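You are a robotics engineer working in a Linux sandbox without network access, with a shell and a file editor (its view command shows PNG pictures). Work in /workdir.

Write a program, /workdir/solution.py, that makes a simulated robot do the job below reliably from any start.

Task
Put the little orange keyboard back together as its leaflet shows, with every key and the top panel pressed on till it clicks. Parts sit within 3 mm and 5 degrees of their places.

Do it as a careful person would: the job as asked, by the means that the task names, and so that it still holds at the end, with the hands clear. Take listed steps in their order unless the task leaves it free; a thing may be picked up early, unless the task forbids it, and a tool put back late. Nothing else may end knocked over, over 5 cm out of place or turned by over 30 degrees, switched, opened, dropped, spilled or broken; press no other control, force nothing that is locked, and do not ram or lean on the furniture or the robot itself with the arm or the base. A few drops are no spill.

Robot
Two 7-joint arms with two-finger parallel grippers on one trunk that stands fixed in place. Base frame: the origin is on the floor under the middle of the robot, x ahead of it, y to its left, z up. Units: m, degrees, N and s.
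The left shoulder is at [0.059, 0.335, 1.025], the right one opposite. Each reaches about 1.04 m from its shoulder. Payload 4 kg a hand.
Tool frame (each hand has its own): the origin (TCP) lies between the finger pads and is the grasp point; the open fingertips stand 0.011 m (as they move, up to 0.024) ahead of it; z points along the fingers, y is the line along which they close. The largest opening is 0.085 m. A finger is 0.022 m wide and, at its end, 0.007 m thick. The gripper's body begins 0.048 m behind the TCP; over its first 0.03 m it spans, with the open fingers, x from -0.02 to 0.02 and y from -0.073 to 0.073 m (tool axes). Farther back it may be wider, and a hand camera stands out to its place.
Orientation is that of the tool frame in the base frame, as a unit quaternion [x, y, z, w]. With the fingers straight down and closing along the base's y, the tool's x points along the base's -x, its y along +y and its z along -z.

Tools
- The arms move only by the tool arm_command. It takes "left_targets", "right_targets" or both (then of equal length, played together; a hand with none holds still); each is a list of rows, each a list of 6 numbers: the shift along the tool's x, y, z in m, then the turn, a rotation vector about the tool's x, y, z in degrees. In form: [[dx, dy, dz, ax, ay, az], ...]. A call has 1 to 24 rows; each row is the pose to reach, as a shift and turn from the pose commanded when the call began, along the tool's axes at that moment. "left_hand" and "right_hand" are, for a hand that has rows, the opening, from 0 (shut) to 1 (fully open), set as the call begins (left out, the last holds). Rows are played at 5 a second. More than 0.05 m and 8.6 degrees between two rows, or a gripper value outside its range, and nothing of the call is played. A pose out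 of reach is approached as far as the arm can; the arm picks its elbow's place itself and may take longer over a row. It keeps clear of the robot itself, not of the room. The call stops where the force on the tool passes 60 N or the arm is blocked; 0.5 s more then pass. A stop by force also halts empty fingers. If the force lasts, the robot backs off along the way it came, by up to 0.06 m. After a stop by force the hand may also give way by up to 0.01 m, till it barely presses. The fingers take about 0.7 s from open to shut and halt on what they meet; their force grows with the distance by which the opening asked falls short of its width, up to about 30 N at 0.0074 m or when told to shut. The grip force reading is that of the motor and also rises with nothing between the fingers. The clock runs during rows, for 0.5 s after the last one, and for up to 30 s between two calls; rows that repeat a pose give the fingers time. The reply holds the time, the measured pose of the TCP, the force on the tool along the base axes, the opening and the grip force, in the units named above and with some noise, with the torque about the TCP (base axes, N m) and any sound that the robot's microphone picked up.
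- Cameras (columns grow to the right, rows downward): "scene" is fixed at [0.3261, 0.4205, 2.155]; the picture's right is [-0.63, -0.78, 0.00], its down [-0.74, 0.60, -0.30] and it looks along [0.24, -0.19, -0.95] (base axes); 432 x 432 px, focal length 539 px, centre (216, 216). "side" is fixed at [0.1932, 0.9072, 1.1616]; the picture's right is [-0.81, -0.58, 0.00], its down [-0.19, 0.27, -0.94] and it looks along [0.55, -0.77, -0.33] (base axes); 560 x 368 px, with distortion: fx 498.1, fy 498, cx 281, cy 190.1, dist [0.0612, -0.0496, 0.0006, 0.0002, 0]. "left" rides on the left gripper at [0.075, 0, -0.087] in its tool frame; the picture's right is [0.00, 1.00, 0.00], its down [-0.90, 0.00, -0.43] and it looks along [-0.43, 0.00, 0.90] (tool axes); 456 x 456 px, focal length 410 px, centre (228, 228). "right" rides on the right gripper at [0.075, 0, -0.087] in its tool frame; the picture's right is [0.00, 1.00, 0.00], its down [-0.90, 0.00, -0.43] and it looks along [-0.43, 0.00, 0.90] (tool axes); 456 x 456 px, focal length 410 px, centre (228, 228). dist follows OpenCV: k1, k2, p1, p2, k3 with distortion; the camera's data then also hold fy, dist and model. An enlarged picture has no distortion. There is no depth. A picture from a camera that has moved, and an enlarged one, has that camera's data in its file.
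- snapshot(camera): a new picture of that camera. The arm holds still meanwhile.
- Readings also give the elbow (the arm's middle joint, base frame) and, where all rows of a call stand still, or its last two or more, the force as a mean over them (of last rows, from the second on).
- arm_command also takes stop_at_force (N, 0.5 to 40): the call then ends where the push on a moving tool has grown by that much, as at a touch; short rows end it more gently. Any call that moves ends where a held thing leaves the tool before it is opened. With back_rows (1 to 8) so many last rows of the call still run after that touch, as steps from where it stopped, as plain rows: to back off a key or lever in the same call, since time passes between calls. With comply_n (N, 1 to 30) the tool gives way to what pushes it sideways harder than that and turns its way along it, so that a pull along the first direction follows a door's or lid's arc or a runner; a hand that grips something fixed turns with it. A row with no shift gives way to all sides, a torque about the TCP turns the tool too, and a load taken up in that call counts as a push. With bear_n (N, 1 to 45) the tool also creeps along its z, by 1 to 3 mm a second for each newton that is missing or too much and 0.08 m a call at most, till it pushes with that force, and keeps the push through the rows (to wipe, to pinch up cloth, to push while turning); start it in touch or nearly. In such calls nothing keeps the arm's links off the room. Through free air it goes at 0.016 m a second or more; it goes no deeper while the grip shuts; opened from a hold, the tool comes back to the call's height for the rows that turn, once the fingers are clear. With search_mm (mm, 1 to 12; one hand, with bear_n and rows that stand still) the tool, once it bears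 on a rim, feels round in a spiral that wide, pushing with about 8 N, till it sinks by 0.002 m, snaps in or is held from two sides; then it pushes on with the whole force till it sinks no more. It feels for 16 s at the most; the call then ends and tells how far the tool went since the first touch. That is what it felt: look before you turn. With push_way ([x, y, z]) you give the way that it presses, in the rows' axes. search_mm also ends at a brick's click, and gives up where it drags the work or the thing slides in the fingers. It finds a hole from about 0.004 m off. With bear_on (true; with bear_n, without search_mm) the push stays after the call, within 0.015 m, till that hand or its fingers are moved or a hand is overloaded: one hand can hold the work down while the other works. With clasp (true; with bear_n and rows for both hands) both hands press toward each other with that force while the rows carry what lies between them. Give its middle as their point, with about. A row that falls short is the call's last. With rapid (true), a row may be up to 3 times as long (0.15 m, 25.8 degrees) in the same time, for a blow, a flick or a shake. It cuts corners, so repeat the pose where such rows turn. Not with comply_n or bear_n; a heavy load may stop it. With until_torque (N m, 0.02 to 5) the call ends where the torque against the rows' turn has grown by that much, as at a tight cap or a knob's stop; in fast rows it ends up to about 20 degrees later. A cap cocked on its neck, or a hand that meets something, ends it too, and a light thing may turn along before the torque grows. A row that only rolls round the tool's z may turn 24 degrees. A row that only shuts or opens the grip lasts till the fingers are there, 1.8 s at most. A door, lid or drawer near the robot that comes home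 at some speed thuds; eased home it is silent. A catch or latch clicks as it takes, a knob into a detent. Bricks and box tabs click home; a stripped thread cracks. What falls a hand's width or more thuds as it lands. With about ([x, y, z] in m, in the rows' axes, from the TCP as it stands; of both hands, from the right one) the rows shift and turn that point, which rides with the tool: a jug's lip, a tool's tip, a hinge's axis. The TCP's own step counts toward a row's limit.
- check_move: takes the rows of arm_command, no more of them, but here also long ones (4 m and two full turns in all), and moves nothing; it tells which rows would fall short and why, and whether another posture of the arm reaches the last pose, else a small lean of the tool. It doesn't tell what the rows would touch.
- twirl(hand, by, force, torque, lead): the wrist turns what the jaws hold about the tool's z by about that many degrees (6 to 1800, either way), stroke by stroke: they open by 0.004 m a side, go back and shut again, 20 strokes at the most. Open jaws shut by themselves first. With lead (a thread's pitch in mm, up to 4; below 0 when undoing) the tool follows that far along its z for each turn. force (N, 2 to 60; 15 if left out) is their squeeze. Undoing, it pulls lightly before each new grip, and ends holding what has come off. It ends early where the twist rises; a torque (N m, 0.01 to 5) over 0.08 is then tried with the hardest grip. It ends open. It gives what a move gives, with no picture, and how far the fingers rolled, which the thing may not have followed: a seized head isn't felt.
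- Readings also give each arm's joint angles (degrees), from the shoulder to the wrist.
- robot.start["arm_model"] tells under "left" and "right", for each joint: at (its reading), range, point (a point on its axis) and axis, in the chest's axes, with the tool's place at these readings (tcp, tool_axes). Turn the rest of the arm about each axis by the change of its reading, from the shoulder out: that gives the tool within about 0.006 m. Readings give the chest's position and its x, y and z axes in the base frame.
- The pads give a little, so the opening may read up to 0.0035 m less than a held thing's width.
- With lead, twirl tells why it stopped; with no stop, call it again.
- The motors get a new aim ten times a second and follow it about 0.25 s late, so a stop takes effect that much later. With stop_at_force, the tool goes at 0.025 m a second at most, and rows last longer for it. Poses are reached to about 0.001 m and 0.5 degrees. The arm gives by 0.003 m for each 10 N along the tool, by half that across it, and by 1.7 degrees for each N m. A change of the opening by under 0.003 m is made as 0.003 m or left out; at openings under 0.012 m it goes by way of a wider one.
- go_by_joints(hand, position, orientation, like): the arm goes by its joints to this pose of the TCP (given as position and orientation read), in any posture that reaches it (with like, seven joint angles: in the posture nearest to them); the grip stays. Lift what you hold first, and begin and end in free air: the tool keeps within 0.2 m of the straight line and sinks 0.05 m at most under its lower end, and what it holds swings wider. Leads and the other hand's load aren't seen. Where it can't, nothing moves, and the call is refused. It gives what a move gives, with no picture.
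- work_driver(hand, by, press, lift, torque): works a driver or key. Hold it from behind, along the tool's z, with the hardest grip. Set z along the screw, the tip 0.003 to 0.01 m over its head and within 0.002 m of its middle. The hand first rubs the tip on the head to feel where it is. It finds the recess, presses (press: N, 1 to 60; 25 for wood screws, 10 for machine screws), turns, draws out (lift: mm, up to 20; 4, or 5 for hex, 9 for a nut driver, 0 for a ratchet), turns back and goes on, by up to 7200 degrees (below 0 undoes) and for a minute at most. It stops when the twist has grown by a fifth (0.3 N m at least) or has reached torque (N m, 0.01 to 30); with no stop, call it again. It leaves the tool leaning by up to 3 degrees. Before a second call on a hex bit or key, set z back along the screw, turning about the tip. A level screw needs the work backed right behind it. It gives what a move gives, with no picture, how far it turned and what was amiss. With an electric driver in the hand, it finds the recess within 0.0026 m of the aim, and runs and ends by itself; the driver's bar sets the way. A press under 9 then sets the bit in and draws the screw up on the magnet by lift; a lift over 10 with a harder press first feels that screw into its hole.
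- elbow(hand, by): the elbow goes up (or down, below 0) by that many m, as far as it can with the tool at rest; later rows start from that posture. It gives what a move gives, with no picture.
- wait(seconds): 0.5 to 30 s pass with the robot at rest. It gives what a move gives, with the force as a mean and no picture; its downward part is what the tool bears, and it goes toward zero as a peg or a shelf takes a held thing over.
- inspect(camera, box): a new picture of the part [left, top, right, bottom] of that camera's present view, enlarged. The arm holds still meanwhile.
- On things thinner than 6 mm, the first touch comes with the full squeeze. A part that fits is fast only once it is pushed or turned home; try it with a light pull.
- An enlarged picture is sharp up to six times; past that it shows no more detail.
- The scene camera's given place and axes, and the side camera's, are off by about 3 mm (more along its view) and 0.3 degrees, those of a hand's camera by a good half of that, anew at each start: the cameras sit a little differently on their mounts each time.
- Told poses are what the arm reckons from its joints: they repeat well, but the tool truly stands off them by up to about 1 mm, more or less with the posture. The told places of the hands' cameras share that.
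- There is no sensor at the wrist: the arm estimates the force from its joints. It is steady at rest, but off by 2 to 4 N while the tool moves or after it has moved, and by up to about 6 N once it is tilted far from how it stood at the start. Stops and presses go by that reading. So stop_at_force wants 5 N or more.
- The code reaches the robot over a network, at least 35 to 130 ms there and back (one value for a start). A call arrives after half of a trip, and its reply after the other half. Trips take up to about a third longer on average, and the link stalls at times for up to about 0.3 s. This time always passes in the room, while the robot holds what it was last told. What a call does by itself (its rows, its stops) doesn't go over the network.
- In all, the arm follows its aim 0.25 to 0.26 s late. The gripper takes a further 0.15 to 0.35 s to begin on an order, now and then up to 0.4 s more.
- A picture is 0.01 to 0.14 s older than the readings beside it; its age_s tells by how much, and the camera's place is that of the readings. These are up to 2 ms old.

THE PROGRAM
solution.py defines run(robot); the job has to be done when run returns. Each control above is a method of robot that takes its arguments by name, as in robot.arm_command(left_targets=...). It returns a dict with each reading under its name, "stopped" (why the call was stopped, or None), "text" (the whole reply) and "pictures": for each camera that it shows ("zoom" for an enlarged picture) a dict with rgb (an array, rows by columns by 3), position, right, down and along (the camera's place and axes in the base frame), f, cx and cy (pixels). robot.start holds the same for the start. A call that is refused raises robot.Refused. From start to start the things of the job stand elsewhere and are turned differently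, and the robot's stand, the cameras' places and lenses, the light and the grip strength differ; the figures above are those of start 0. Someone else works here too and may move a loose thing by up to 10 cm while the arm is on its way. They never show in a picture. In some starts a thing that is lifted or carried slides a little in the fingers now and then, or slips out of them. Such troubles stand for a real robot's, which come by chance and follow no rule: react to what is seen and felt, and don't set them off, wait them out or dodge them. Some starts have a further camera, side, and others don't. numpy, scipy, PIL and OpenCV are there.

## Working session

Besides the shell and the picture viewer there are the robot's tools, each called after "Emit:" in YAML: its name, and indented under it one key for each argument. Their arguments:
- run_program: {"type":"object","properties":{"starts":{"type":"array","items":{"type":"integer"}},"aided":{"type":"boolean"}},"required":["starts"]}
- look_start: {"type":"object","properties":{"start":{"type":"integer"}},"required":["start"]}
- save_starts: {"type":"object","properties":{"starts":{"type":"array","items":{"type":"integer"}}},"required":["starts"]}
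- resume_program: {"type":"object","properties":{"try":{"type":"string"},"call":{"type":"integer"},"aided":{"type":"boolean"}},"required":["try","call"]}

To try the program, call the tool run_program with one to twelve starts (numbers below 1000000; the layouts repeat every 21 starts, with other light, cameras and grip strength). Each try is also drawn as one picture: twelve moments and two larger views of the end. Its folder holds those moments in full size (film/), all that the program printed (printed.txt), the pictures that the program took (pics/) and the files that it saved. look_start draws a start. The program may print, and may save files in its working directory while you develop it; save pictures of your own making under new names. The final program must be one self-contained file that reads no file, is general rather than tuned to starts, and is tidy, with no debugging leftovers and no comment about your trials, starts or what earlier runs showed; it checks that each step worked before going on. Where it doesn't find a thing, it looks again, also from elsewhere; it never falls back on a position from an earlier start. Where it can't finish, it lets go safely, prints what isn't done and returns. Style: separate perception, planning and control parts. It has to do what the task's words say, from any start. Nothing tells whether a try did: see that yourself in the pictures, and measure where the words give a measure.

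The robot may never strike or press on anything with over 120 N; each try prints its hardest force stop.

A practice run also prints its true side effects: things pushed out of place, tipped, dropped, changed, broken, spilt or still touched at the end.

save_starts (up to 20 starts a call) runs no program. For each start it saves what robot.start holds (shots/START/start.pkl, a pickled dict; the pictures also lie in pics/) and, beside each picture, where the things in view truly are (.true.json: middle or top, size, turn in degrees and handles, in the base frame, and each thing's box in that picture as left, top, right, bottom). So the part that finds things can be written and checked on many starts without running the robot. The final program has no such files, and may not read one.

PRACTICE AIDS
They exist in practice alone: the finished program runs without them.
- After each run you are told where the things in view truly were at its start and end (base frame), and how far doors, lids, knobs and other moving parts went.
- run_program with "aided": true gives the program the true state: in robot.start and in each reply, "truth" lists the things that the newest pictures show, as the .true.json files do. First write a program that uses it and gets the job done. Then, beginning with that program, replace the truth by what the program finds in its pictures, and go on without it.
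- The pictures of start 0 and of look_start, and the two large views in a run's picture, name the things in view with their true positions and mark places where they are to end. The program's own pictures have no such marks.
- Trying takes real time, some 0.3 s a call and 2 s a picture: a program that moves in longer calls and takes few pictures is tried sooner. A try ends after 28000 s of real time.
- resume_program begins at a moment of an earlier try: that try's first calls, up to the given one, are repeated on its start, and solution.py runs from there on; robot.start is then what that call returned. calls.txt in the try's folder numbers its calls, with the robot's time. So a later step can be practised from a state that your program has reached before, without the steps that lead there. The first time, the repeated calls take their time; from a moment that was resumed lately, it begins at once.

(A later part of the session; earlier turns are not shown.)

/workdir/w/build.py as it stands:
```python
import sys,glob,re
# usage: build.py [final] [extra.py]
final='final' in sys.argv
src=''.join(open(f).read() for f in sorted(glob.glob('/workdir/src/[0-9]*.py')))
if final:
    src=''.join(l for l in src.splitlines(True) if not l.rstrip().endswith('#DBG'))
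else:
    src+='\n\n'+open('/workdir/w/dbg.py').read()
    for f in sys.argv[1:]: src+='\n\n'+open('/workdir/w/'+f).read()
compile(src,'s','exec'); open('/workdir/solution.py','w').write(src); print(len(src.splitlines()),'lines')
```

```bash
cd /workdir; cat src/60_job.py
```

```text
# ======================================================================================
# The job
# ======================================================================================

SURVEY_HEIGHT = 0.45
SURVEY_SPOTS = [(0.74, 0.08), (0.74, 0.28), (0.74, 0.48), (0.74, -0.12), (0.74, -0.32),
                (0.60, -0.32), (0.60, -0.12), (0.60, 0.08), (0.60, 0.28), (0.60, 0.48),
                (0.80, 0.56), (0.83, 0.38), (0.80, 0.18), (0.80, -0.2), (0.82, -0.42)]
TRIES = 8


class Job:
    def __init__(self, robot):
        self.arms = {hand: Arm(robot, hand) for hand in SHOULDERS}
        self.chains = {hand: arm.chain for hand, arm in self.arms.items()}
        self.arm = None         # the arm at work; the other is parked
        self.bench = Bench()
        self.held = None
        self.at_place = False   # whether the next part has been let go at its place
        self.to_do = [(kind, place) for kind, places in LEAFLET for place in places]
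        self.fastened = []      # the keys and the panel, once they are home
        self.silent = []        # the kinds of those that made no click

    @property
    def travel_level(self):
        return (self.bench.table_z or max(USUAL_TABLE_HEIGHTS)) + 0.11

    @property
    def clicks(self):
        """The clicks that were heard since the last part was done, less the pops of parts that came loose."""
        return sum(arm.snaps - arm.pops for arm in self.arms.values())

    def use(self, hand):
        if self.arm not in (None, self.arms[hand]):
            self.arm.park(self.travel_level)
        self.arm = self.arms[hand]
        return self.arm

    # ---- looking ----

    def look_down(self, x, y, height=SURVEY_HEIGHT, hands=SHOULDERS):
        """A picture from above a spot, or from as near to it as an arm gets."""
        z = (self.bench.table_z or USUAL_TABLE_HEIGHTS[0]) + height
        hands = sorted(hands, key=lambda hand: abs(SHOULDERS[hand][1] - y) - 0.3 * (self.arm is self.arms[hand]))
        for back, hand in itertools.product(np.arange(0, 0.3, 0.03), hands):
            tool = camera_at(x - back, y, z, tilt=CAMERA_DOWN + np.degrees(np.arctan(back / height)) / 2)
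            if within_reach(hand, [tool]):
                self.use(hand).travel(tool, self.travel_level, WIDEST)
                return self.arm.look()
        raise Trouble("no arm can look at the spot")

    def missing(self):
        """The kinds of which fewer things are known than the job still needs."""
        needed = ["case"] + [kind for kind, _ in self.to_do[self.at_place:]]
        return [kind for kind in needed if len(self.bench.all_of(kind)) < needed.count(kind)]

    def survey(self, spots, enough):
        for x, y in spots:
            view = self.look_down(x, y)
            if self.bench.table_z is None:
                self.bench.measure_height(view)
            if self.bench.table_z is not None:
                self.bench.take_in(view)
            log('survey', view.n, x, y, self.missing())  #DBG
            if enough():
                return

    def look_round(self, kind, spot, likely=()):
        """Look from three sides for a part that may lie anyhow near a spot; likely are poses that it may have."""
        self.require("case")
        x, y = spot[0], np.clip(spot[1], -0.45, 0.6)
        hand = self.arm.hand if y * self.arm.chain.side > -0.08 else "left" if y > 0 else "right"
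        views = [self.look_down(x - back, y + aside, 0.3, [hand]) for back, aside in ((0, 0), (0.03, 0.07), (0.03, -0.07))]
        self.bench.sort_out(views, [(kind, likely)] * (kind in self.missing()))
        log('round', [view.n for view in views], kind, spot * 1000, self.missing(), [(t.kind, t.pose[:3, 3] * 1000, np.array([yaw_of(t.pose), pitch_of(t.pose), roll_of(t.pose)])) for t in self.bench.things if isinstance(t, Stray)])  #DBG

    def search(self, kind, near):
        """Look for a thing that isn't where it was, from there outward: first as things lie on a table, then anyhow."""
        spots = [near[:2] - (0.03, 0)] + sorted(np.array(SURVEY_SPOTS), key=lambda spot: np.linalg.norm(spot - near[:2]))
        self.survey(spots, lambda: kind not in self.missing())
        for spot in spots * (kind != "case"):
            if kind in self.missing():
                self.look_round(kind, spot)

    def recover(self, kind, pose):
        """Find a part that has left the fingers at about this pose, and whatever it has knocked."""
        self.look_round(kind, pose[:3, 3], [pose])
        for kind in dict.fromkeys(self.missing()):
            self.search(kind, pose[:3, 3])

    def require(self, kind):
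        """Make sure that a thing of this kind is known."""
        if not self.bench.all_of(kind):
            self.search(kind, WORK_MIDDLE)
        if not self.bench.all_of(kind):
            raise Lost(f"no {kind} is to be seen")

    def look_again(self, thing):
        """A picture from where the hand is. If the thing isn't where it was, search for it and start over."""
        view = self.arm.look()
        seen = self.bench.see_again(view, thing)
        log('   again', view.n, thing.kind, seen and (seen.kind, mmdeg(inverse(thing.pose) @ seen.pose), round(seen.support, 2)))  #DBG
        self.bench.replace(thing, seen)
        if seen is None and isinstance(thing, Stray):
            self.recover(thing.kind, thing.pose)
        elif seen is None:
            self.search(thing.kind, thing.pose[:3, 3])
        if seen is None or seen.shape is not thing.shape or apart(seen.pose, thing.pose)[1] > 10:
            raise Trouble(f"the {thing.kind} doesn't lie as it did")
        return seen

    def lose_case(self):
        self.bench.replace(self.bench.case)
        raise Trouble("the case isn't where it was")

    def feel_table(self):
        """Take the table's height from a touch on its bare top."""
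        self.require("case")
        arm, found = self.arm, bare_spot(self.bench, self.arm.hand)
        if found is None:
            raise Trouble("no bare spot on the table")
        spot, tool = found
        arm.travel(raised(tool, 0.03), self.travel_level, 0)
        touched, height = arm.touch_down(0.05), arm.tip[2]
        arm.nudge(0.03 * UP, 2)
        log('table', arm.hand, height * 1000, self.bench.table_z * 1000, arm.tip)  #DBG
        self.bench.take_in(self.look_down(*spot[:2], 0.36))
        if not touched or abs(height - self.bench.table_z) > 0.014 or self.bench.ground.room(spot, self.bench.things) < 0.01:
            raise Trouble("the fingers didn't touch the bare table")
        self.bench.set_height(height)

    # ---- taking and carrying ----

    def take(self, pick):
        arm, grip, thing = self.use(pick.hand), pick.grip, pick.thing
        log('take', thing.kind, thing.pose[:3, 3] * 1000, yaw_of(thing.pose), pick.hand, 'cost', grip.cost, 'skew', grip.skew, grip.axes[:3, 3] * 1000, 'room', pick.room * 1000)  #DBG
        pose = self.bench.rest_pose(thing)
        arm.travel(pick.tool(pose, HOVER), self.travel_level, grip.opening, [pick.tool(pose), *pick.onward])
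        thing = self.look_again(thing)
        pose = self.bench.rest_pose(thing)
        tool = pick.tool(pose)
        arm.reach(pick.tool(pose, 0.03))
        around = arm.move(*pick.way_in(pose), stop_at_force=8) and (arm.miss(tool) < MM or arm.move(tool, stop_at_force=8))
        if around and not isinstance(thing, Stray):
            view = arm.look()
            seen = fit_pose([view], thing.shape, pose, per_axis(3, 3, 1, 0.4, 0.4, 1), per_axis(3, 3, 0, 0, 0, 1))
            log('   between', view.n, mmdeg(inverse(tool) @ arm.pose), mmdeg(inverse(pose) @ seen.pose), seen.support)  #DBG
            around = seen.support > 0.65
        if not around:
            self.bench.failed_grips.append(tool)
            arm.reach(pick.tool(pose, HOVER))
            self.look_again(thing)
            raise Trouble(f"the {thing.kind} didn't come between the fingers")
        for _ in range(abs(grip.skew) // 15):     # swing it into line bit by bit
            arm.set_opening(grip.width)
            arm.set_opening(grip.opening)
            if arm.miss(tool) > 2.5 * MM:       # the fingers have ridden up on it
                arm.reach(raised(tool, 0.015))
                arm.move(tool, stop_at_force=8)
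        self.bench.replace(thing)
        self.grip(thing.shape, grip, pose @ pick.about)

    def grip(self, shape, grip, pose):
        """Shut the fingers on a part that rests between them at about this pose."""
        self.arm.set_opening(0)
        self.held = Held(self.arm.look(), shape, grip, pose, self.bench.things)
        felt = max(grip.width - 2.5 * MM, MM) < self.arm.opening < grip.width + 2.5 * MM
        if not felt or self.held.support < 0.6 and shape in SHAPES.values():
            self.bench.failed_grips.append(self.arm.pose)
            self.let_go(grip.opening)
            self.recover(shape.kind, pose)
            raise Trouble(f"the grip on the {shape.kind} failed")

    def let_go(self, opening):
        self.arm.set_opening(opening)
        self.held = None
        self.arm.move(raised(self.arm.pose, 0.03))

    def move_held(self, *poses, **options):
        """Move the held part through these poses, and make sure that it is still held."""
        arm, held, start = self.arm, self.held, self.arm.pose
        arrived = arm.move(*(pose @ inverse(held.in_hand) for pose in poses), **options)
        if arm.opening < max(held.grip.width - 3 * MM, MM):
            self.held, last = None, blend(arm.pose, start, 0.05 / max(apart(arm.pose, start)[0], 0.05)) @ held.in_hand
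            log('   !! slip', held.shape.kind, last[:3, 3] * 1000, 'from', held.origin[:3, 3] * 1000)  #DBG
            self.recover(held.shape.kind, last)
            raise Trouble(f"the {held.shape.kind} left the fingers")
        return arrived

    def carry(self, goal):
        """Lift the held part and bring it over the goal."""
        poses = self.arm.pose @ self.held.in_hand, goal
        level = self.bench.table_z + CARRY + max(pose[2, 3] - self.held.shape.lowest(pose) for pose in poses)
        start, end = (raised(pose, max(level - pose[2, 3], 0.02 * (pose is not goal))) for pose in poses)
        self.move_held(start, stride=0.02)
        if not self.move_held(*way_over(start, end), stride=0.03):
            raise Trouble(f"the {self.arm.hand} arm was stopped on its way")

    def set_down(self, pose):
        """Bring the held part to a pose on the table."""
        self.carry(pose)
        self.move_held(raised(pose, 0.015))
        for height in (0.006, 0, -0.5 * MM):
            self.move_held(raised(pose, height), stop_at_force=6)

    def lay_down(self, pose):
        held = self.held
        self.set_down(pose)
        self.let_go(held.grip.opening)
        self.recover(held.shape.kind, pose)

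    def put_back(self):
        """Lay the held part down where it has lain or, if that wasn't flat on the table, on a free spot."""
        held, pose = self.held, None
        thing = Thing(held.shape, held.origin)
        if not self.bench.lies_on_table(thing):
            layout = Layout(self.bench, thing, roll_of(inverse(held.grip.axes)), None)
            pose = layout.best(self.arm.hand, self.arm.pose, inverse(held.in_hand), held.grip.opening, any_will_do=True)
        self.lay_down(held.origin if pose is None else pose)

    # ---- making a part lie handy ----

    def slide(self, thing, is_good, cell):
        """Slide a thing over the table to a pose that is good. Tells whether there was a way to do so."""
        plan = plan_drag(self.bench, thing, is_good, cell)
        if plan is None:
            return False
        hand, tool, legs = plan
        log('drag', thing.kind, hand, np.array(legs) * 1000)  #DBG
        arm, pose = self.use(hand), self.bench.rest_pose(thing)
        _, opening, force = drag_hold(thing, pose)
        arm.travel(raised(tool, 0.13), self.travel_level, opening, [tool, shift(*sum(legs)) @ tool])
        thing = self.look_again(thing)
        tool = self.bench.rest_pose(thing) @ inverse(pose) @ tool
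        thing.pose = shift(*arm.drag(tool, legs, force) if force else arm.rake(tool, *legs)) @ thing.pose
        arm.lift_off()
        if thing.shape.is_key:
            self.recover(thing.kind, thing.pose)
        else:
            self.bench.take_in(self.look_down(*thing.pose[:2, 3], 0.36))
        return True

    def relay(self, pick):
        """Take a part and lay it down at the pick's goal. Tells whether there was such a pick."""
        if pick:
            log('   !! moving', pick.thing.kind, pick.goal[:3, 3] * 1000, yaw_of(pick.goal), roll_of(pick.goal))  #DBG
            self.take(pick)
            self.lay_down(pick.goal)
        return pick is not None

    def move_part(self, part, anyhow=False):
        """Lay a part somewhere else. Tells whether there was a way to do so."""
        place = next(place for kind, place in self.to_do if kind == part.kind)
        return self.relay(plan_move(self.bench, part, place, self.chains, anyhow))

    def turn_key_over(self, key, place):
        """Stand a toppled key on its tail, take it anew a quarter turn on and lay it down, if there is a way to."""
        pose = self.bench.rest_pose(key)
        plan = plan_righting(self.bench, key, pose, place, self.chains) if nearest_roll(pose) else None
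        if plan is None:
            return False
        pick, second, laid = plan
        log('   !! righting', key.kind, pick.goal[:3, 3] * 1000, laid[:3, 3] * 1000, yaw_of(laid), roll_of(laid))  #DBG
        self.take(pick)
        arm, shape, standing = self.arm, key.shape, pick.goal
        self.set_down(standing)
        log('   stood', mmdeg(inverse(standing) @ arm.pose @ self.held.in_hand), arm.force)  #DBG
        if not close(arm.pose @ self.held.in_hand, standing, 4 * MM, 3):
            raise Trouble(f"the {key.kind} can't be stood on its tail")
        arm.set_opening(0.06)
        self.held = None
        arm.reach(standing @ second.tool)
        view = arm.look()
        seen = fit_pose([view], shape, standing, per_axis(1, 5, 5, 6, 1, 1), per_axis(2, 8, 8, 8, 0, 0))
        log('   standing', view.n, mmdeg(inverse(standing) @ seen.pose), seen.support)  #DBG
        if seen.support < 0.6:
            arm.reach(raised(arm.pose, HOVER))
            self.recover(key.kind, standing)
            raise Trouble(f"the {key.kind} didn't stay on its tail")
        arm.reach(seen.pose @ second.tool)
        self.grip(shape, second, seen.pose)
        self.lay_down(laid)
        return True

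    def make_room(self, thing):
        """Move away something that lies close by a thing. Tells whether there was a way to do so."""
        points = apply(thing.pose, thing.shape.points)
        for other in sorted(self.bench.all_but(thing), key=lambda other: clearance(points, [other])):
            if clearance(points, [other]) > 0.015:
                break
            if self.move_part(other) if other.shape.is_key else self.bench.lies_on_table(thing) and self.slide(
                    other, lambda pose: clearance(points, [Thing(other.shape, pose)]) > 0.018, 8 * MM):
                return True
        return False

    def make_handy(self, thing, place):
        """Do something about a part that can't be taken to its place as it lies, if anything can be done."""
        if thing.shape.is_key:
            moved = self.turn_key_over(thing, place) or self.move_part(thing)
        elif nearest_roll(thing.pose):
            moved = self.relay(plan_flip(self.bench, thing, place)) or self.move_part(thing)
        else:
            moved = self.slide(thing, lambda pose: lies_handy(self.bench, thing, pose, place), 0.02)
        return (moved or self.make_room(thing) or thing.kind != "panel" and self.move_part(thing, anyhow=True)
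                or thing.shape.is_key and self.slide(thing, lambda pose: can_be_moved(self.bench, thing, pose), 7 * MM))

    def bring_case_within_reach(self, kind, place):
        """See to it that a hand can set a part of this kind on its place; if it can be, one on the part's side."""
        def is_good(case, spare=0.005):
            return any(can_place(hand, grip, case @ place @ way, kind, spare)
                       for hand in hands for grip in grips(kind) for way in ways_round(kind))

        near = [hand for hand in SHOULDERS
                if any(abs(thing.pose[1, 3] - SHOULDERS[hand][1]) < 0.42 for thing in self.bench.all_of(kind))]
        for hands in (near, near, SHOULDERS, SHOULDERS):
            self.require("case")
            if is_good(self.bench.case.pose, 0):
                return
            self.slide(self.bench.case, is_good, 8 * MM)
        raise Trouble(f"the {kind}'s place is out of reach")

    def choose(self, kind, place):
        """Plan the taking of a part of this kind; one that lies on other things goes first."""
        for _ in range(5):
            self.require(kind)
            self.bring_case_within_reach(kind, place)
            goal, things = self.bench.case.pose @ place, self.bench.all_of(kind)
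            things = [thing for thing in things if not self.bench.lies_on_table(thing)] or things
            picks = filter(None, [plan_pick(self.bench, thing, place) for thing in things])
            best = max(picks, default=None, key=lambda pick: pick.merit - 15 * np.linalg.norm((pick.thing.pose - goal)[:2, 3]))
            if best and best.room > (0.5 * ROOM if SHAPES[kind].is_key else ROOM):
                return best
            if not any(self.make_handy(thing, place) for thing in things):
                break
        if best is None or best.room < -ROOM:
            for thing in things:
                self.look_round(kind, thing.pose[:3, 3])
            raise Trouble(f"no {kind} can be taken")
        return best

    # ---- setting it on its pegs ----

    def sight(self, place, slack=1):
        """Measure the held part and the case in one picture. Gives the part's pose."""
        view = self.arm.look()
        part = self.held.see(view)
        if part is None:
            raise Trouble(f"the {self.held.shape.kind} isn't to be seen in the fingers")
        if not self.bench.see_case(view, place, [(part.shape, part.pose)], slack):
            self.lose_case()
        log('   rel', mmdeg(inverse(self.bench.case.pose @ place) @ part.pose))  #DBG
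        return part.pose

    def set_on_pegs(self, place):
        """Lower the held part from station to station, going on only while it is in line, and let it go."""
        shape, steps = self.held.shape, stations(self.held.shape.kind)
        self.carry(self.bench.case.pose @ place @ steps[0])
        self.sight(place, 8)
        step, waited = int(shape.kind == "board"), 0
        for _ in range(20):
            if not can_set(self.bench, self.arm.hand, self.held, place):
                raise Trouble(f"the {shape.kind} has slid too far in the fingers")
            self.move_held(self.bench.case.pose @ place @ steps[step], stop_at_force=8)
            pose = self.sight(place)
            aside, above = misfit(shape, pose, self.bench.case.pose @ place @ steps[step])
            if step > 1 and (above > 4.5 * MM or aside > 2 * MM):
                log('   !! caught', shape.kind, step, aside * 1000, above * 1000)  #DBG
                step, waited = 1, 0
            elif step == len(steps) - 1:
                self.let_go(self.held.grip.width + 4 * MM)
                self.at_place = True
                return
            elif aside < (3 if step == 0 else 0.9 + 0.2 * waited) * MM:
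                step, waited = step + 1, 0
            else:
                waited += 1
        raise Trouble(f"the {shape.kind} doesn't go onto its pegs")

    # ---- pressing it home ----

    def take_again(self, shape, place, why):
        self.at_place = False
        self.recover(shape.kind, self.bench.case.pose @ place)
        raise Trouble(f"the {shape.kind} {why}")

    def inspect(self, shape, place):
        """Make sure from above that the part lies at its place."""
        self.require("case")
        view = self.look_down(*(self.bench.case.pose @ place)[:2, 3], 0.26)
        if not self.bench.see_case(view, place, [(shape, self.bench.case.pose @ place)], 8):
            self.lose_case()
        seen, goal = self.bench.see_at_place(view, shape, place), self.bench.case.pose @ place
        if self.clicks < 1 and (seen.support < 0.65 or misfit(shape, seen.pose, goal)[0] > 2.5 * MM):
            self.take_again(shape, place, "isn't at its place")

    def press(self, place, spot):
        """Press on a spot of a part, unless it stands too high to be on its pegs. Tells whether it pressed."""
        hands = sorted(SHOULDERS, key=lambda hand: self.arms[hand] is not self.arm)
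        touch = plan_touch(self.bench.rest_pose(self.bench.case) @ place @ spot, 0, hands)
        if touch is None:
            raise Trouble("the case is out of reach")
        arm, tool = self.use(touch[0]), touch[1]
        arm.travel(raised(tool, 0.014), self.travel_level - 0.02, 0)
        at_rest, clicks = arm.force, self.clicks
        touched = arm.touch_down(0.022)
        on_pegs = touched and arm.pose[2, 3] - tool[2, 3] < 5.5 * MM
        log('   touch', touched, (arm.pose - tool)[:3, 3] * 1000)  #DBG
        if on_pegs and self.clicks <= clicks:
            arm.press(at_rest)
        log('   pressed', clicks, self.clicks, (arm.pose - tool)[:3, 3] * 1000)  #DBG
        arm.lift_off()
        return on_pegs

    def press_loose_ones(self, place, clicks):
        """If a part was heard to come loose, press those around a place till there are so many clicks."""
        for kind, other in sorted(self.fastened, key=lambda part: apart(part[1], place)[0])[:4]:
            if self.clicks < clicks and any(arm.pops for arm in self.arms.values()):
                log('   !! press again', kind)  #DBG
                self.press(other, press_spots(kind)[0])

    def press_home(self, shape, place):
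        self.press_loose_ones(place, 0)
        for spot in press_spots(shape.kind) * 2:
            if self.clicks < 1 and not self.press(place, spot):
                self.take_again(shape, place, "doesn't sit on its pegs")
            self.press_loose_ones(place, 1)

    def fit_part(self, kind, place):
        shape = SHAPES[kind]
        if self.held:
            self.put_back()
        self.require("case")
        for thing in self.bench.all_of(kind):
            if not self.at_place and lies_at_place(self.bench, thing, place):
                self.bench.replace(thing)
                self.at_place = True
        if not self.at_place:
            pick = self.choose(kind, place)
            self.take(pick)
            self.set_on_pegs(pick.goal)
        self.inspect(shape, place)
        if kind != "board":
            if self.clicks < 1:
                self.press_home(shape, place)
                self.inspect(shape, place)
            self.silent += [kind] * (self.clicks < 1)
            self.fastened.append((kind, place))
        self.bench.seat(shape, place)
        self.at_place = False
        for arm in self.arms.values():
            arm.snaps = arm.pops = 0

    # ---- all of it ----

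    def persist(self, step, *arguments):
        """Take a step, and take it again if it runs into trouble."""
        for attempt in range(1, TRIES + 1):
            try:
                return step(*arguments)
            except Trouble as trouble:
                log('TROUBLE', trouble)  #DBG
                if attempt == TRIES:
                    raise

    def assemble(self):
        for arm in self.arms.values():
            self.persist(arm.park, self.travel_level)
        self.persist(self.survey, SURVEY_SPOTS, lambda: not self.missing())
        self.persist(self.feel_table)
        while self.to_do:
            self.persist(self.fit_part, *self.to_do[0])
            self.to_do.pop(0)

    def clear_hands(self):
        if self.held:
            self.persist(lambda: self.held and self.put_back())
        if self.arm:
            self.persist(self.arm.park, self.travel_level)
```

```bash
cd /workdir; ls runs | tail -30; cat w/lg.sh; for d in runs/044* runs/046*; do for f in $(find $d -name log.txt); do echo $f $(grep -c TROUBLE $f) $(grep TROUBLE $f | cut -c1-70 | tr '\n' '|'); done; done
```

```text
036_start28
036_start29
037_start28
038_start28
039_start28
040_start28
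041_start28
042_start29
043_start22
044_start42
044_start43
044_start44
044_start45
044_start46
044_start47
044_start48
044_start49
044_start50
044_start51
045_start47
046_start52
046_start53
046_start54
046_start55
046_start56
046_start57
046_start58
046_start59
046_start60
046_start61
#!/bin/bash
# lg.sh run from to : log lines between view numbers
python3 - "$@" <<'PY'
import sys,re
run,a,b=sys.argv[1],int(sys.argv[2]),int(sys.argv[3]); full=len(sys.argv)>4; n=0
for l in open('/workdir/runs/%s/log.txt'%run):
    m=re.match(r'\s*(?:!! )?(again|between|gripped|held|case|at place|standing|survey|rough|slid) (\d+)',l) or re.match(r'(round) \[\d+, \d+, (\d+)',l)
    if m: n=int(m.group(2))
    if a<=n<=b and (full or not re.match(r'\s*(rel|case|held|press|rough|stray) ',l)): print(l.rstrip().replace('np.float64','').replace('array','')[:260])
PY
runs/044_start42/log.txt 0
runs/044_start43/log.txt 0
runs/044_start44/log.txt 1 TROUBLE the E key left the fingers|
runs/044_start45/log.txt 1 TROUBLE the D key left the fingers|
runs/044_start46/log.txt 1 TROUBLE the black key doesn't lie as it did|
runs/044_start47/log.txt 1 TROUBLE the C key doesn't lie as it did|
runs/044_start48/log.txt 0
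runs/044_start49/log.txt 1 TROUBLE the grip on the board failed|
runs/044_start50/log.txt 1 TROUBLE the D key doesn't lie as it did|
runs/044_start51/log.txt 0
runs/046_start52/log.txt 0
runs/046_start53/log.txt 0
runs/046_start54/log.txt 1 TROUBLE the grip on the board failed|
runs/046_start55/log.txt 0
runs/046_start56/log.txt 1 TROUBLE the D key left the fingers|
runs/046_start57/log.txt 3 TROUBLE the C key left the fingers|TROUBLE the C key doesn't lie as it did|TROUBLE the end key left the fingers|
runs/046_start58/log.txt 0
runs/046_start59/log.txt 1 TROUBLE the D key doesn't lie as it did|
runs/046_start60/log.txt 1 TROUBLE the grip on the board failed|
runs/046_start61/log.txt 1 TROUBLE the E key doesn't lie as it did|
```

```bash
cd /workdir; python3 w/build.py; for s in 044_start49 046_start54 046_start60; do echo == $s; grep -n -B14 -A4 'TROUBLE' runs/$s/log.txt | cut -c1-200; done
```

```text
2363 lines
== 044_start49
15-      posture right inf 0.500 [-5.61 17.55 -0.02 92.11  0.01 70.34  5.6 ]
16-take board [830.53 315.11 739.88] -84.879 left cost 1.750 skew -35 [-20.    0.    3.2] room 8.347
17-      posture left inf 0.500 [ 24.07  68.78  18.54  34.63  28.53  70.1  -86.87]
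18-   again 7 board ('board', array([-1.11, -1.44, -0.53, -0.03, -0.  ,  0.01]), np.float64(0.98))
19-   between 8 [ 0.45 -0.16  0.11 -0.15 -0.19 -0.33] [-0.13 -0.04 -0.18 -0.05  0.06  0.1 ] 0.977
20-   gripped 9 [-0.01  0.07 -7.07  0.   -0.    0.  ] 0.123
21-      posture left inf 0.500 [ 1.19 47.14  0.02 61.84  0.7  45.6  -1.57]
22-   rough 10 board [(np.float64(0.34), -295), (np.float64(0.83), -140), (np.float64(0.8), 1), (np.float64(0.82), -94), (np.float64(0.63), -44), (np.float64(0.79), -122), (np.float64(0.75), -63), (np
23-   stray board [842.02 298.94 739.69] ypr [91.67 -0.2   0.19] 0.801 0.801
24-   stray board [842.02 298.94 739.69] ypr [91.67 -0.2   0.19] 0.801 0.801
25-   stray board [842.02 298.94 739.69] ypr [91.67 -0.2   0.19] 0.801 0.801
26-   rough 11 board [(np.float64(0.34), -295), (np.float64(0.82), -47), (np.float64(0.98), 435), (np.float64(0.79), -81), (np.float64(0.81), -71), (np.float64(0.82), 1), (np.float64(0.7), 1), (np.flo
27-   stray board [841.62 312.63 739.68] ypr [91.67 -0.    0.21] 0.983 435.336
28-round [10, 11, 12] board [829.   316.08 739.88] [] []
29:TROUBLE the grip on the board failed
30-take board [841.62 312.63 739.68] 91.670 left cost 1.500 skew -30 [-20.    0.    3.2] room 8.116
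31-      posture left inf 0.500 [ 22.71  73.08  18.46  24.35  27.38  76.29 -85.11]
32-   again 13 board ('board', array([ 0.29,  0.02, -0.26, -0.19,  0.02, -0.14]), np.float64(0.99))
33-   between 14 [-0.13  0.13 -0.47  0.08 -0.08 -0.  ] [-0.17 -0.22  0.15  0.04 -0.09  0.07] 0.951
== 046_start54
14-survey 6 0.600 -0.320 []
15-      posture right inf 0.500 [ 36.32  33.03  -0.45 110.23 -96.49 -22.93  67.47]
16-      ! 70.600 None stopped in row 3 (right hand): the force on the tool changed by as muc []
17-table right 739.293 738.967 [ 0.6  -0.08  0.77]
18-      posture right inf 0.500 [-5.61 17.62 -0.02 92.06 -0.   70.31  5.62]
19-take board [882.73 348.63 739.29] -88.743 left cost 2.000 skew -40 [-20.    0.    3.2] room 8.653
20-      posture left inf 0.500 [ 14.78  69.96   0.63  31.16  44.69  65.07 -80.55]
21-   again 8 board ('board', array([-0.49, -0.18,  1.06, -0.04,  0.04,  0.08]), np.float64(0.99))
22-   between 9 [-0.1   0.27 -0.56  0.54  0.02  0.1 ] [-0.39  0.25  1.44 -0.11 -0.04 -0.02] 0.950
23-   gripped 10 [ 5.26 -0.4   3.05  0.01 -0.34 -0.89] 0.965
24-      posture left inf 0.500 [-1.81 56.19 -0.02 43.16 -0.92 55.24  2.14]
25-   rough 11 board [(np.float64(0.1), -354), (np.float64(0.98), 438), (np.float64(0.79), 1), (np.float64(0.74), -21), (np.float64(0.51), -252), (np.float64(0.68), -15), (np.float64(0.72), 1), (np.fl
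26-   stray board [898.57 348.46 741.62] ypr [50.56  0.29  0.18] 0.981 438.127
27-round [11, 12, 13] board [882.54 349.11 739.29] [] []
28:TROUBLE the grip on the board failed
29-take board [898.57 348.46 741.62] 50.562 left cost 0.000 skew 0 [-20.    0.    3.2] room 7.457
30-      posture left inf 0.500 [ 14.29  69.71   0.64  31.73  44.64  64.01 -79.89]
31-   again 14 board ('board', array([-0.32, -0.67, -1.09, -0.2 , -0.33, -0.01]), np.float64(0.96))
32-   between 15 [ 0.18  0.28 -0.28  0.35 -0.35  0.12] [ 0.32  0.12  1.51 -0.03  0.11  0.02] 0.961
== 046_start60
24-   rough 10 board [(np.float64(0.16), -676), (np.float64(0.41), -91), (np.float64(0.52), -62), (np.float64(0.58), -431), (np.float64(0.46), -30), (np.float64(0.49), -174), (np.float64(0.54), -287),
25-   stray board [951.39 260.39 758.66] ypr [-93.45  -1.34  84.12] 0.460 -29.857
26-   stray board [959.29 235.79 754.01] ypr [ -93.44   -0.96 -164.95] 0.442 -10.406
27-   stray board [959.29 235.79 754.01] ypr [ -93.44   -0.96 -164.95] 0.442 -10.406
28-   rough 11 board [(np.float64(0.16), -676), (np.float64(0.44), -256), (np.float64(0.32), -152), (np.float64(0.46), -747), (np.float64(0.41), -246), (np.float64(0.76), -8), (np.float64(0.33), -146)
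29-   stray board [842.3  316.66 746.09] ypr [65.81  0.03 95.33] 0.760 -8.485
30-   stray board [842.3  316.66 746.09] ypr [65.81  0.03 95.33] 0.760 -8.485
31-   stray board [842.3  316.66 746.09] ypr [65.81  0.03 95.33] 0.760 -8.485
32-   rough 12 board [(np.float64(0.16), -676), (np.float64(0.47), -32), (np.float64(0.56), -531), (np.float64(0.44), -24), (np.float64(0.34), -79), (np.float64(0.5), -403), (np.float64(0.57), -466), 
33-   stray board [927.25 182.47 758.25] ypr [85.65  1.32 96.96] 0.439 -23.828
34-   stray board [927.25 182.47 758.25] ypr [85.65  1.32 96.96] 0.439 -23.828
35-   stray board [927.25 182.47 758.25] ypr [85.65  1.32 96.96] 0.439 -23.828
36-round [10, 11, 12] board [871.88 298.9  740.57] ['board'] []
37-survey 13 0.842 0.299 []
38:TROUBLE the grip on the board failed
39-take board [858.08 310.6  740.08] 65.746 left cost 0.500 skew -10 [-20.    0.    3.2] room 7.594
40-      posture left inf 0.500 [ 23.43  68.9   18.54  34.23  28.14  66.84 -83.09]
41-   again 14 board ('board', array([ 0.32, -0.37, -0.58,  0.01,  0.01,  0.05]), np.float64(0.88))
42-   between 15 [ 0.12 -0.51 -0.09  0.15  0.14 -0.21] [ 0.09 -0.19 -0.78  0.05 -0.05  0.04] 0.928
```

Emit:
run_program:
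  starts: [49,54,60]

```text
start 49: the program ran to its end; ended at 957 s after 711 calls; force stops 0; side effects: none; picture: runs/047_start49/film.png
truly, at the start (base frame, m): keyboard case middle [0.689, 0.081, 0.764], turned -92.0 degrees; contact board middle [0.83, 0.316, 0.745], turned -85.0 degrees; black key middle [0.661, 0.462, 0.753], turned -72.0 degrees; black key middle [0.635, 0.525, 0.753], turned -95.0 degrees; black key middle [0.7, -0.277, 0.753], turned -93.0 degrees; black key middle [0.71, -0.324, 0.753], turned -75.0 degrees; black key middle [0.593, -0.365, 0.753], turned -95.0 degrees; white key middle [0.647, -0.124, 0.748], turned -94.0 degrees; white key middle [0.662, 0.247, 0.748], turned -101.0 degrees; white key middle [0.676, 0.36, 0.748], turned -86.0 degrees; white key middle [0.718, 0.409, 0.748], turned -96.0 degrees; white key middle [0.764, -0.073, 0.748], turned -92.0 degrees; white key middle [0.679, -0.235, 0.748], turned -85.0 degrees; white key middle [0.638, -0.17, 0.748], turned -92.0 degrees; white key middle [0.712, 0.309, 0.748], turned -96.0 degrees; top panel middle [0.849, -0.224, 0.749], turned -91.0 degrees
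truly, at the end (base frame, m): keyboard case middle [0.692, 0.081, 0.764], turned -92.0 degrees; contact board middle [0.697, 0.08, 0.753], turned 88.0 degrees; black key middle [0.702, 0.151, 0.773], turned -92.0 degrees; black key middle [0.701, 0.128, 0.773], turned -92.0 degrees; black key middle [0.699, 0.081, 0.773], turned -92.0 degrees; black key middle [0.699, 0.057, 0.773], turned -92.0 degrees; black key middle [0.698, 0.034, 0.773], turned -92.0 degrees; white key middle [0.676, 0.093, 0.768], turned -92.0 degrees; white key middle [0.678, 0.14, 0.768], turned -92.0 degrees; white key middle [0.674, 0.023, 0.768], turned -92.0 degrees; white key middle [0.679, 0.164, 0.768], turned -92.0 degrees; white key middle [0.675, 0.046, 0.768], turned -92.0 degrees; white key middle [0.676, 0.07, 0.768], turned -92.0 degrees; white key middle [0.677, 0.117, 0.768], turned -92.0 degrees; white key middle [0.673, -0.001, 0.768], turned -92.0 degrees; top panel middle [0.756, 0.079, 0.787], turned -92.0 degrees
8       !! 83.400 stopped in row 1 (left hand): the held thing left the tool; the commanded pose is now the measured one
10    !! slid 10 board [-0.29  0.07 -0.07 -0.    3.52  0.59] 0.977
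29    !! slid 29 black key [0.15 0.06 1.41 0.01 0.01 0.16] 0.989
71       !! 350.000 stopped in row 5 (right hand): the held thing left the tool; the commanded pose is now the measured one
71    !! slip C key [ 646.9  -124.21  748.61] from [ 646.9  -124.21  740.01]
74 TROUBLE the C key left the fingers
74    !! righting C key [ 532.75 -363.38  809.87] [ 600.   -100.    739.87] 0.000 -0.000
113    !! moving D key [ 720.   -140.    739.87] 0.000 0.000
154       !! 752.700 stopped in row 5 (left hand): the held thing left the tool; the commanded pose is now the measured one
154    !! slip end key [711.6  309.23 741.01] from [711.61 309.23 739.91]
157 TROUBLE the end key left the fingers
161    !! slid 161 end key [ 0.11 -0.06 -0.02  0.    3.88  0.05] 1.000
178    !! caught panel 2 1.829 4.632
183    !! caught panel 2 0.531 6.692
187    !! caught panel 2 0.727 6.517
189    !! caught panel 2 0.493 6.165
192    !! caught panel 2 0.628 6.339
194 TROUBLE the panel doesn't go onto its pegs

start 54: the program ran to its end; ended at 704 s after 565 calls; force stops 0; side effects: none; picture: runs/047_start54/film.png
truly, at the start (base frame, m): keyboard case middle [0.719, 0.096, 0.764], turned -95.0 degrees; contact board middle [0.883, 0.35, 0.745], turned -89.0 degrees; black key middle [0.823, 0.507, 0.753], turned -56.0 degrees; black key middle [0.714, 0.56, 0.753], turned -90.0 degrees; black key middle [0.664, -0.282, 0.753], turned -80.0 degrees; black key middle [0.678, -0.331, 0.753], turned -88.0 degrees; black key middle [0.703, -0.389, 0.753], turned -82.0 degrees; white key middle [0.691, -0.129, 0.748], turned -90.0 degrees; white key middle [0.743, 0.257, 0.748], turned -87.0 degrees; white key middle [0.689, 0.361, 0.748], turned -86.0 degrees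; white key middle [0.642, 0.428, 0.748], turned -89.0 degrees; white key middle [0.723, -0.063, 0.748], turned -90.0 degrees; white key middle [0.698, -0.224, 0.748], turned -86.0 degrees; white key middle [0.711, -0.172, 0.748], turned -90.0 degrees; white key middle [0.636, 0.314, 0.748], turned -93.0 degrees; top panel middle [0.858, -0.175, 0.749], turned -97.0 degrees
truly, at the end (base frame, m): keyboard case middle [0.72, 0.097, 0.764], turned -95.0 degrees; contact board middle [0.725, 0.096, 0.753], turned 85.0 degrees; black key middle [0.734, 0.167, 0.773], turned -95.0 degrees; black key middle [0.732, 0.143, 0.773], turned -95.0 degrees; black key middle [0.728, 0.096, 0.773], turned -95.0 degrees; black key middle [0.726, 0.073, 0.773], turned -95.0 degrees; black key middle [0.724, 0.05, 0.773], turned -95.0 degrees; white key middle [0.706, 0.11, 0.768], turned -95.0 degrees; white key middle [0.71, 0.157, 0.768], turned -96.0 degrees; white key middle [0.699, 0.04, 0.768], turned -95.0 degrees; white key middle [0.712, 0.18, 0.768], turned -95.0 degrees; white key middle [0.703, 0.087, 0.768], turned -95.0 degrees; white key middle [0.701, 0.063, 0.768], turned -95.0 degrees; white key middle [0.708, 0.134, 0.768], turned -95.0 degrees; white key middle [0.697, 0.017, 0.768], turned -95.0 degrees; top panel middle [0.784, 0.091, 0.787], turned -95.0 degrees
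19    !! slid 19 black key [-1.54  0.01  2.36 -0.01 -0.   -0.08] 0.992
28    !! slid 28 black key [ 0.26  0.05  0.02 -0.   -1.64 -0.09] 0.934
90    !! slid 90 D key [  0.29   0.04   2.07   0.02 -11.44   0.1 ] 1.000
90    !! caught D key 3 1.386 26.653

start 60: the program ran to its end; ended at 788 s after 566 calls; force stops 0; side effects: none; picture: runs/047_start60/film.png
truly, at the start (base frame, m): keyboard case middle [0.695, 0.097, 0.764], turned -96.0 degrees; contact board middle [0.872, 0.298, 0.745], turned -91.0 degrees; black key middle [0.582, 0.491, 0.753], turned -112.0 degrees; black key middle [0.75, 0.502, 0.753], turned -85.0 degrees; black key middle [0.73, -0.29, 0.753], turned -89.0 degrees; black key middle [0.691, -0.325, 0.753], turned -98.0 degrees; black key middle [0.671, -0.38, 0.753], turned -102.0 degrees; white key middle [0.62, -0.116, 0.748], turned -93.0 degrees; white key middle [0.652, 0.253, 0.748], turned -87.0 degrees; white key middle [0.76, 0.359, 0.748], turned -95.0 degrees; white key middle [0.681, 0.425, 0.748], turned -86.0 degrees; white key middle [0.736, -0.061, 0.748], turned -82.0 degrees; white key middle [0.655, -0.225, 0.748], turned -95.0 degrees; white key middle [0.702, -0.169, 0.748], turned -94.0 degrees; white key middle [0.698, 0.307, 0.748], turned -84.0 degrees; top panel middle [0.861, -0.172, 0.749], turned -85.0 degrees
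truly, at the end (base frame, m): keyboard case middle [0.697, 0.097, 0.764], turned -97.0 degrees; contact board middle [0.702, 0.096, 0.753], turned 83.0 degrees; black key middle [0.71, 0.143, 0.773], turned -97.0 degrees; black key middle [0.713, 0.166, 0.773], turned -97.0 degrees; black key middle [0.705, 0.096, 0.773], turned -97.0 degrees; black key middle [0.702, 0.073, 0.773], turned -97.0 degrees; black key middle [0.699, 0.05, 0.773], turned -97.0 degrees; white key middle [0.683, 0.111, 0.768], turned -97.0 degrees; white key middle [0.688, 0.157, 0.768], turned -97.0 degrees; white key middle [0.685, 0.134, 0.768], turned -97.0 degrees; white key middle [0.691, 0.181, 0.768], turned -97.0 degrees; white key middle [0.68, 0.087, 0.768], turned -97.0 degrees; white key middle [0.677, 0.064, 0.768], turned -97.0 degrees; white key middle [0.674, 0.041, 0.768], turned -97.0 degrees; white key middle [0.672, 0.017, 0.768], turned -97.0 degrees; top panel middle [0.761, 0.089, 0.787], turned -97.0 degrees
83    !! slid 83 D key [-0.06  0.1  -1.5  -0.    0.   -0.01] 1.000
115    !! slid 115 E key [-0.31  0.16 -2.07 -0.    0.03 -0.02] 1.000
139    !! slid 139 end key [ 2.18  0.04  0.    0.    1.05 -0.07] 0.985
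```

```bash
cd /workdir; bash w/lg.sh 047_start49 168 215 full
```

```text
   case 168 [ 0.21 -0.12  0.11 -0.01  0.18  0.06] 0.916
   at place 168 [ 0.01  0.07  0.09  0.01  0.02 -0.1 ] 1.000
drag panel right [[-99.99   1.34   0.  ]]
      posture left inf 0.500 [-5.63 17.52 -0.02 92.16  0.01 70.32  5.6 ]
      posture right inf 0.500 [  9.79  52.42   0.19  57.13   7.71  41.13 -14.95]
   again 169 panel ('panel', ([-0.01,  0.1 , -0.38, -0.08, -0.33,  0.02]), (1.0))
      ! 814.900 None stopped in row 1 (right hand): the force on the tool changed by as muc []
     drag [ 8.9 -1.4 15.6] [ 740.98 -223.    756.9 ]
take panel [ 748.51 -222.65  739.05] -0.384 right cost 0.750 skew 0 [  0.  -10.    7.5] room 13.565
      posture right inf 0.500 [ -9.    66.98  -0.6   34.51 -39.02  86.46 103.69]
   again 171 panel ('panel', ([ 0.68,  0.81,  0.22,  0.01, -0.  , -0.16]), (0.97))
   between 172 [ 0.35  0.25 -0.49 -0.15 -0.13  0.01] [-0.08 -0.44  0.31 -0.31 -0.01  0.08] 0.961
   gripped 173 [-0.01  0.22 -0.04 -0.12 -0.01  0.17] 1.000
   held 174 [-0.   -0.05  0.02 -0.   -0.    0.04] 1.000
   case 174 [ 1.01 -1.56  0.49 -0.16 -0.16 -0.33] 0.904
   rel [-56.59   2.01  23.71   0.27   0.08   0.4 ]
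   held 175 [ 0.   -0.    0.02 -0.   -0.   -0.  ] 1.000
   case 175 [-0.12  0.53  0.08  0.05 -0.05  0.16] 0.894
   rel [-55.07  -0.78  21.24   0.29   0.17  -0.09]
   held 176 [ 0.   -0.01  0.01 -0.   -0.    0.01] 0.993
   case 176 [ 0.48  0.1   0.1   0.25 -0.02 -0.09] 0.845
   rel [-1.22  0.48 14.11 -0.38 -0.1   0.08]
   held 177 [-0.    0.02  0.01 -0.   -0.    0.01] 0.993
   case 177 [ 0.54  0.29 -0.02  0.02 -0.07 -0.01] 0.877
   rel [-0.48 -0.74 14.26 -0.4  -0.03  0.1 ]
   held 178 [ 0.01  0.01  0.01 -0.   -0.   -0.  ] 1.000
   case 178 [ 0.15 -0.   -0.2   0.08 -0.13 -0.08] 0.815
   rel [-0.54  1.24  7.92  0.29  0.31  0.34]
   !! caught panel 2 1.829 4.632
   held 179 [ 0.   -0.01  0.01 -0.   -0.   -0.01] 0.987
   case 179 [ 0.85  0.16 -0.41 -0.01 -0.09 -0.11] 0.880
   rel [ 0.3  -0.88 10.52 -0.13 -0.08  0.09]
   held 180 [ 0.    0.01  0.01 -0.   -0.   -0.02] 1.000
   case 180 [ 0.46 -0.4   0.3   0.06 -0.   -0.01] 0.911
   rel [-0.8   1.36 14.15 -0.16 -0.05 -0.  ]
   held 181 [ 0.   -0.01  0.01 -0.   -0.    0.02] 1.000
   case 181 [ 0.47  0.42  0.11 -0.04  0.06 -0.15] 0.912
   rel [-0.33 -1.35 13.72 -0.05  0.38 -0.  ]
   held 182 [ 0.    0.01  0.01 -0.   -0.    0.  ] 1.000
   case 182 [ 0.52 -0.11 -0.27  0.21 -0.09 -0.08] 0.828
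   rel [-0.25  0.98 13.76  0.02 -0.29  0.05]
      ! 856.800 None stopped in row 1 (right hand): the force on the tool changed by as muc []
   held 183 [-0.01 -0.01  0.01 -0.   -0.   -0.  ] 0.993
   case 183 [ 0.1   0.09 -0.34  0.1  -0.08 -0.  ] 0.812
   rel [ 0.25  0.29 10.52 -0.06  0.13  0.08]
   !! caught panel 2 0.531 6.692
   held 184 [ 0.    0.01  0.01 -0.   -0.   -0.01] 1.000
   case 184 [ 0.53 -0.37 -0.14 -0.13 -0.1   0.04] 0.839
   rel [-1.48 -0.29 13.95 -0.03  0.27  0.14]
   held 185 [-0.   -0.01  0.01 -0.   -0.    0.01] 0.987
   case 185 [ 0.19  0.23  0.49 -0.04 -0.02 -0.05] 0.833
   rel [ 0.56  0.01 13.97  0.1  -0.44 -0.41]
   held 186 [ 0.   -0.01  0.01 -0.   -0.    0.01] 0.987
   case 186 [ 0.36  0.17 -0.21 -0.05  0.01 -0.1 ] 0.821
   rel [-0.79  0.21 13.66 -0.01  0.26  0.13]
   held 187 [-0.01  0.    0.01 -0.    0.   -0.02] 1.000
   case 187 [ 0.78 -0.23  0.2   0.11 -0.05  0.07] 0.807
   rel [ 0.15  0.55 10.16  0.15 -0.16  0.13]
   !! caught panel 2 0.727 6.517
   held 188 [ 0.    0.    0.01 -0.    0.   -0.  ] 0.993
   case 188 [-0.01 -0.03  0.02  0.   -0.09  0.02] 0.825
   rel [ 0.05  0.43 10.03  0.11  0.12  0.08]
   held 189 [-0.    0.01  0.01 -0.    0.    0.01] 1.000
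   case 189 [ 0.15  0.03  0.29 -0.12 -0.03 -0.07] 0.824
   rel [ 0.02  0.39  9.71  0.23 -0.    0.11]
   !! caught panel 2 0.493 6.165
   held 190 [-0.   -0.01  0.01 -0.   -0.   -0.01] 0.993
   case 190 [ 0.16  0.07 -0.07 -0.05  0.01 -0.04] 0.829
   rel [-0.59 -0.03  9.47  0.06 -0.29 -0.3 ]
   held 191 [-0.01 -0.01  0.02 -0.   -0.   -0.04] 0.993
   case 191 [ 0.28  0.01 -0.49  0.16 -0.06 -0.03] 0.855
   rel [-0.74 -0.63 10.62 -0.79  0.49  0.05]
      ! 867.900 None stopped in row 1 (right hand): the force on the tool changed by as muc []
   held 192 [ 0.02  0.01  0.   -0.    0.    0.04] 1.000
   case 192 [ 0.41 -0.02  0.53 -0.   -0.03 -0.09] 0.812
   rel [0.06 0.55 9.88 0.16 0.31 0.08]
   !! caught panel 2 0.628 6.339
   held 193 [-0.    0.01  0.01 -0.    0.   -0.02] 0.993
   case 193 [ 0.23  0.02 -0.64  0.03 -0.08  0.04] 0.811
   rel [-1.26 -0.75 13.46 -0.66  0.3   0.01]
   held 194 [ 0.    0.01  0.01 -0.    0.   -0.02] 0.993
   case 194 [ 0.18  0.13 -0.04  0.13  0.01 -0.01] 0.800
   rel [-0.02 -0.68 14.45 -0.17 -0.16  0.08]
TROUBLE the panel doesn't go onto its pegs
      posture right inf 0.500 [ 11.58  38.12   0.21  79.76   7.83  37.4  -16.61]
   rough 195 panel [((0.99), 113), ((0.99), 113), ((0.96), 109), ((1.0), 110), ((0.59), 1), ((0.99), 113), ((0.59), 1), ((0.96), 104)]
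   stray panel [ 749.83 -223.05  739.12] ypr [-0.6  -1.34 -0.46] 0.989 113.475
round [195, 196, 197] panel [ 749.92 -222.06  740.03] [] []
take panel [ 749.83 -223.05  739.12] -0.601 right cost 0.750 skew 0 [  0.  -10.    7.5] room 13.565
      posture right inf 0.500 [ -9.02  67.06  -0.6   34.33 -39.05  86.41 103.47]
   again 198 panel ('panel', ([ 0.21,  0.51, -0.08,  0.42,  1.35, -0.05]), (0.97))
   between 199 [-0.27 -0.18 -0.24 -0.13 -0.13  0.07] [ 0.13 -0.12  0.62 -0.24 -0.01  0.05] 0.978
   gripped 200 [-0.03  0.51  0.41 -0.08 -0.02  0.27] 0.993
   held 201 [-0.01 -0.04  0.02 -0.   -0.    0.02] 0.987
   case 201 [-6.25 -0.23  0.78 -0.55  0.6   0.37] 0.885
   rel [-48.98   0.12  22.84   0.5   -0.43  -0.3 ]
   held 202 [ 0.01  0.01  0.02 -0.   -0.   -0.02] 0.993
   case 202 [ 0.83 -0.43  0.86 -0.14  0.13  0.01] 0.898
   rel [-55.45  -0.51  21.42   0.21  -0.29  -0.4 ]
   held 203 [ 0.01  0.01  0.02 -0.   -0.    0.01] 1.000
   case 203 [ 0.53  0.06 -0.75  0.1  -0.18 -0.02] 0.841
   rel [-0.38 -0.13 14.    0.01  0.23  0.36]
   held 204 [-0.   -0.    0.01 -0.   -0.    0.  ] 1.000
   case 204 [ 0.47  0.07 -0.12  0.15 -0.01 -0.16] 0.809
   rel [-0.95 -0.04 13.6  -0.22  0.38 -0.11]
   held 205 [-0.    0.    0.01 -0.   -0.    0.  ] 0.993
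   case 205 [ 0.45  0.11 -0.21 -0.02 -0.06 -0.01] 0.876
   rel [-0.46  0.57 14.66  0.22 -0.02 -0.01]
   held 206 [-0.07 -0.02  0.01 -0.   -0.   -0.11] 0.934
   case 206 [ 0.37  0.15  0.7   0.26  0.   -0.01] 0.869
   rel [-0.75  0.15  3.96 -0.51  0.04  0.17]
      posture right inf 0.500 [ 37.38  60.     0.35  42.03  17.38  58.47 -43.82]
   case 207 [-2.5   0.33 -0.58 -0.    0.38  0.19] 0.830
   at place 207 [ 0.55  0.21  1.52 -0.25  0.28  0.12] 0.905
      ! 942.900 None stopped in row 1 (right hand): the force on the tool changed by as muc []
   touch True [ 0.5  -0.35  1.91]
     press 14 [-0.9 -1.8  4.8] [763.76  79.53 795.18]
     press 24 [ 0.  -2.3  9.9] [763.73  79.64 795.1 ]
     press 33 [ 0.  -1.8 15.3] [763.7   79.54 795.02]
     press 41 [ 1.4 -1.7 18.7] [763.7   79.34 794.84]
      ! 948.700 snap stopped in row 3 (right hand): the arm was blocked; the commanded pose []
   pressed 0 1 [-1.2  -0.95  0.61]
   case 208 [-0.23 -0.49 -0.21 -0.15  0.19  0.09] 0.879
   at place 208 [ 0.21  0.3   0.57 -0.35 -0.02  0.21] 0.890
      posture right inf 0.500 [-5.61 17.55 -0.02 92.11  0.01 70.34  5.6 ]
```

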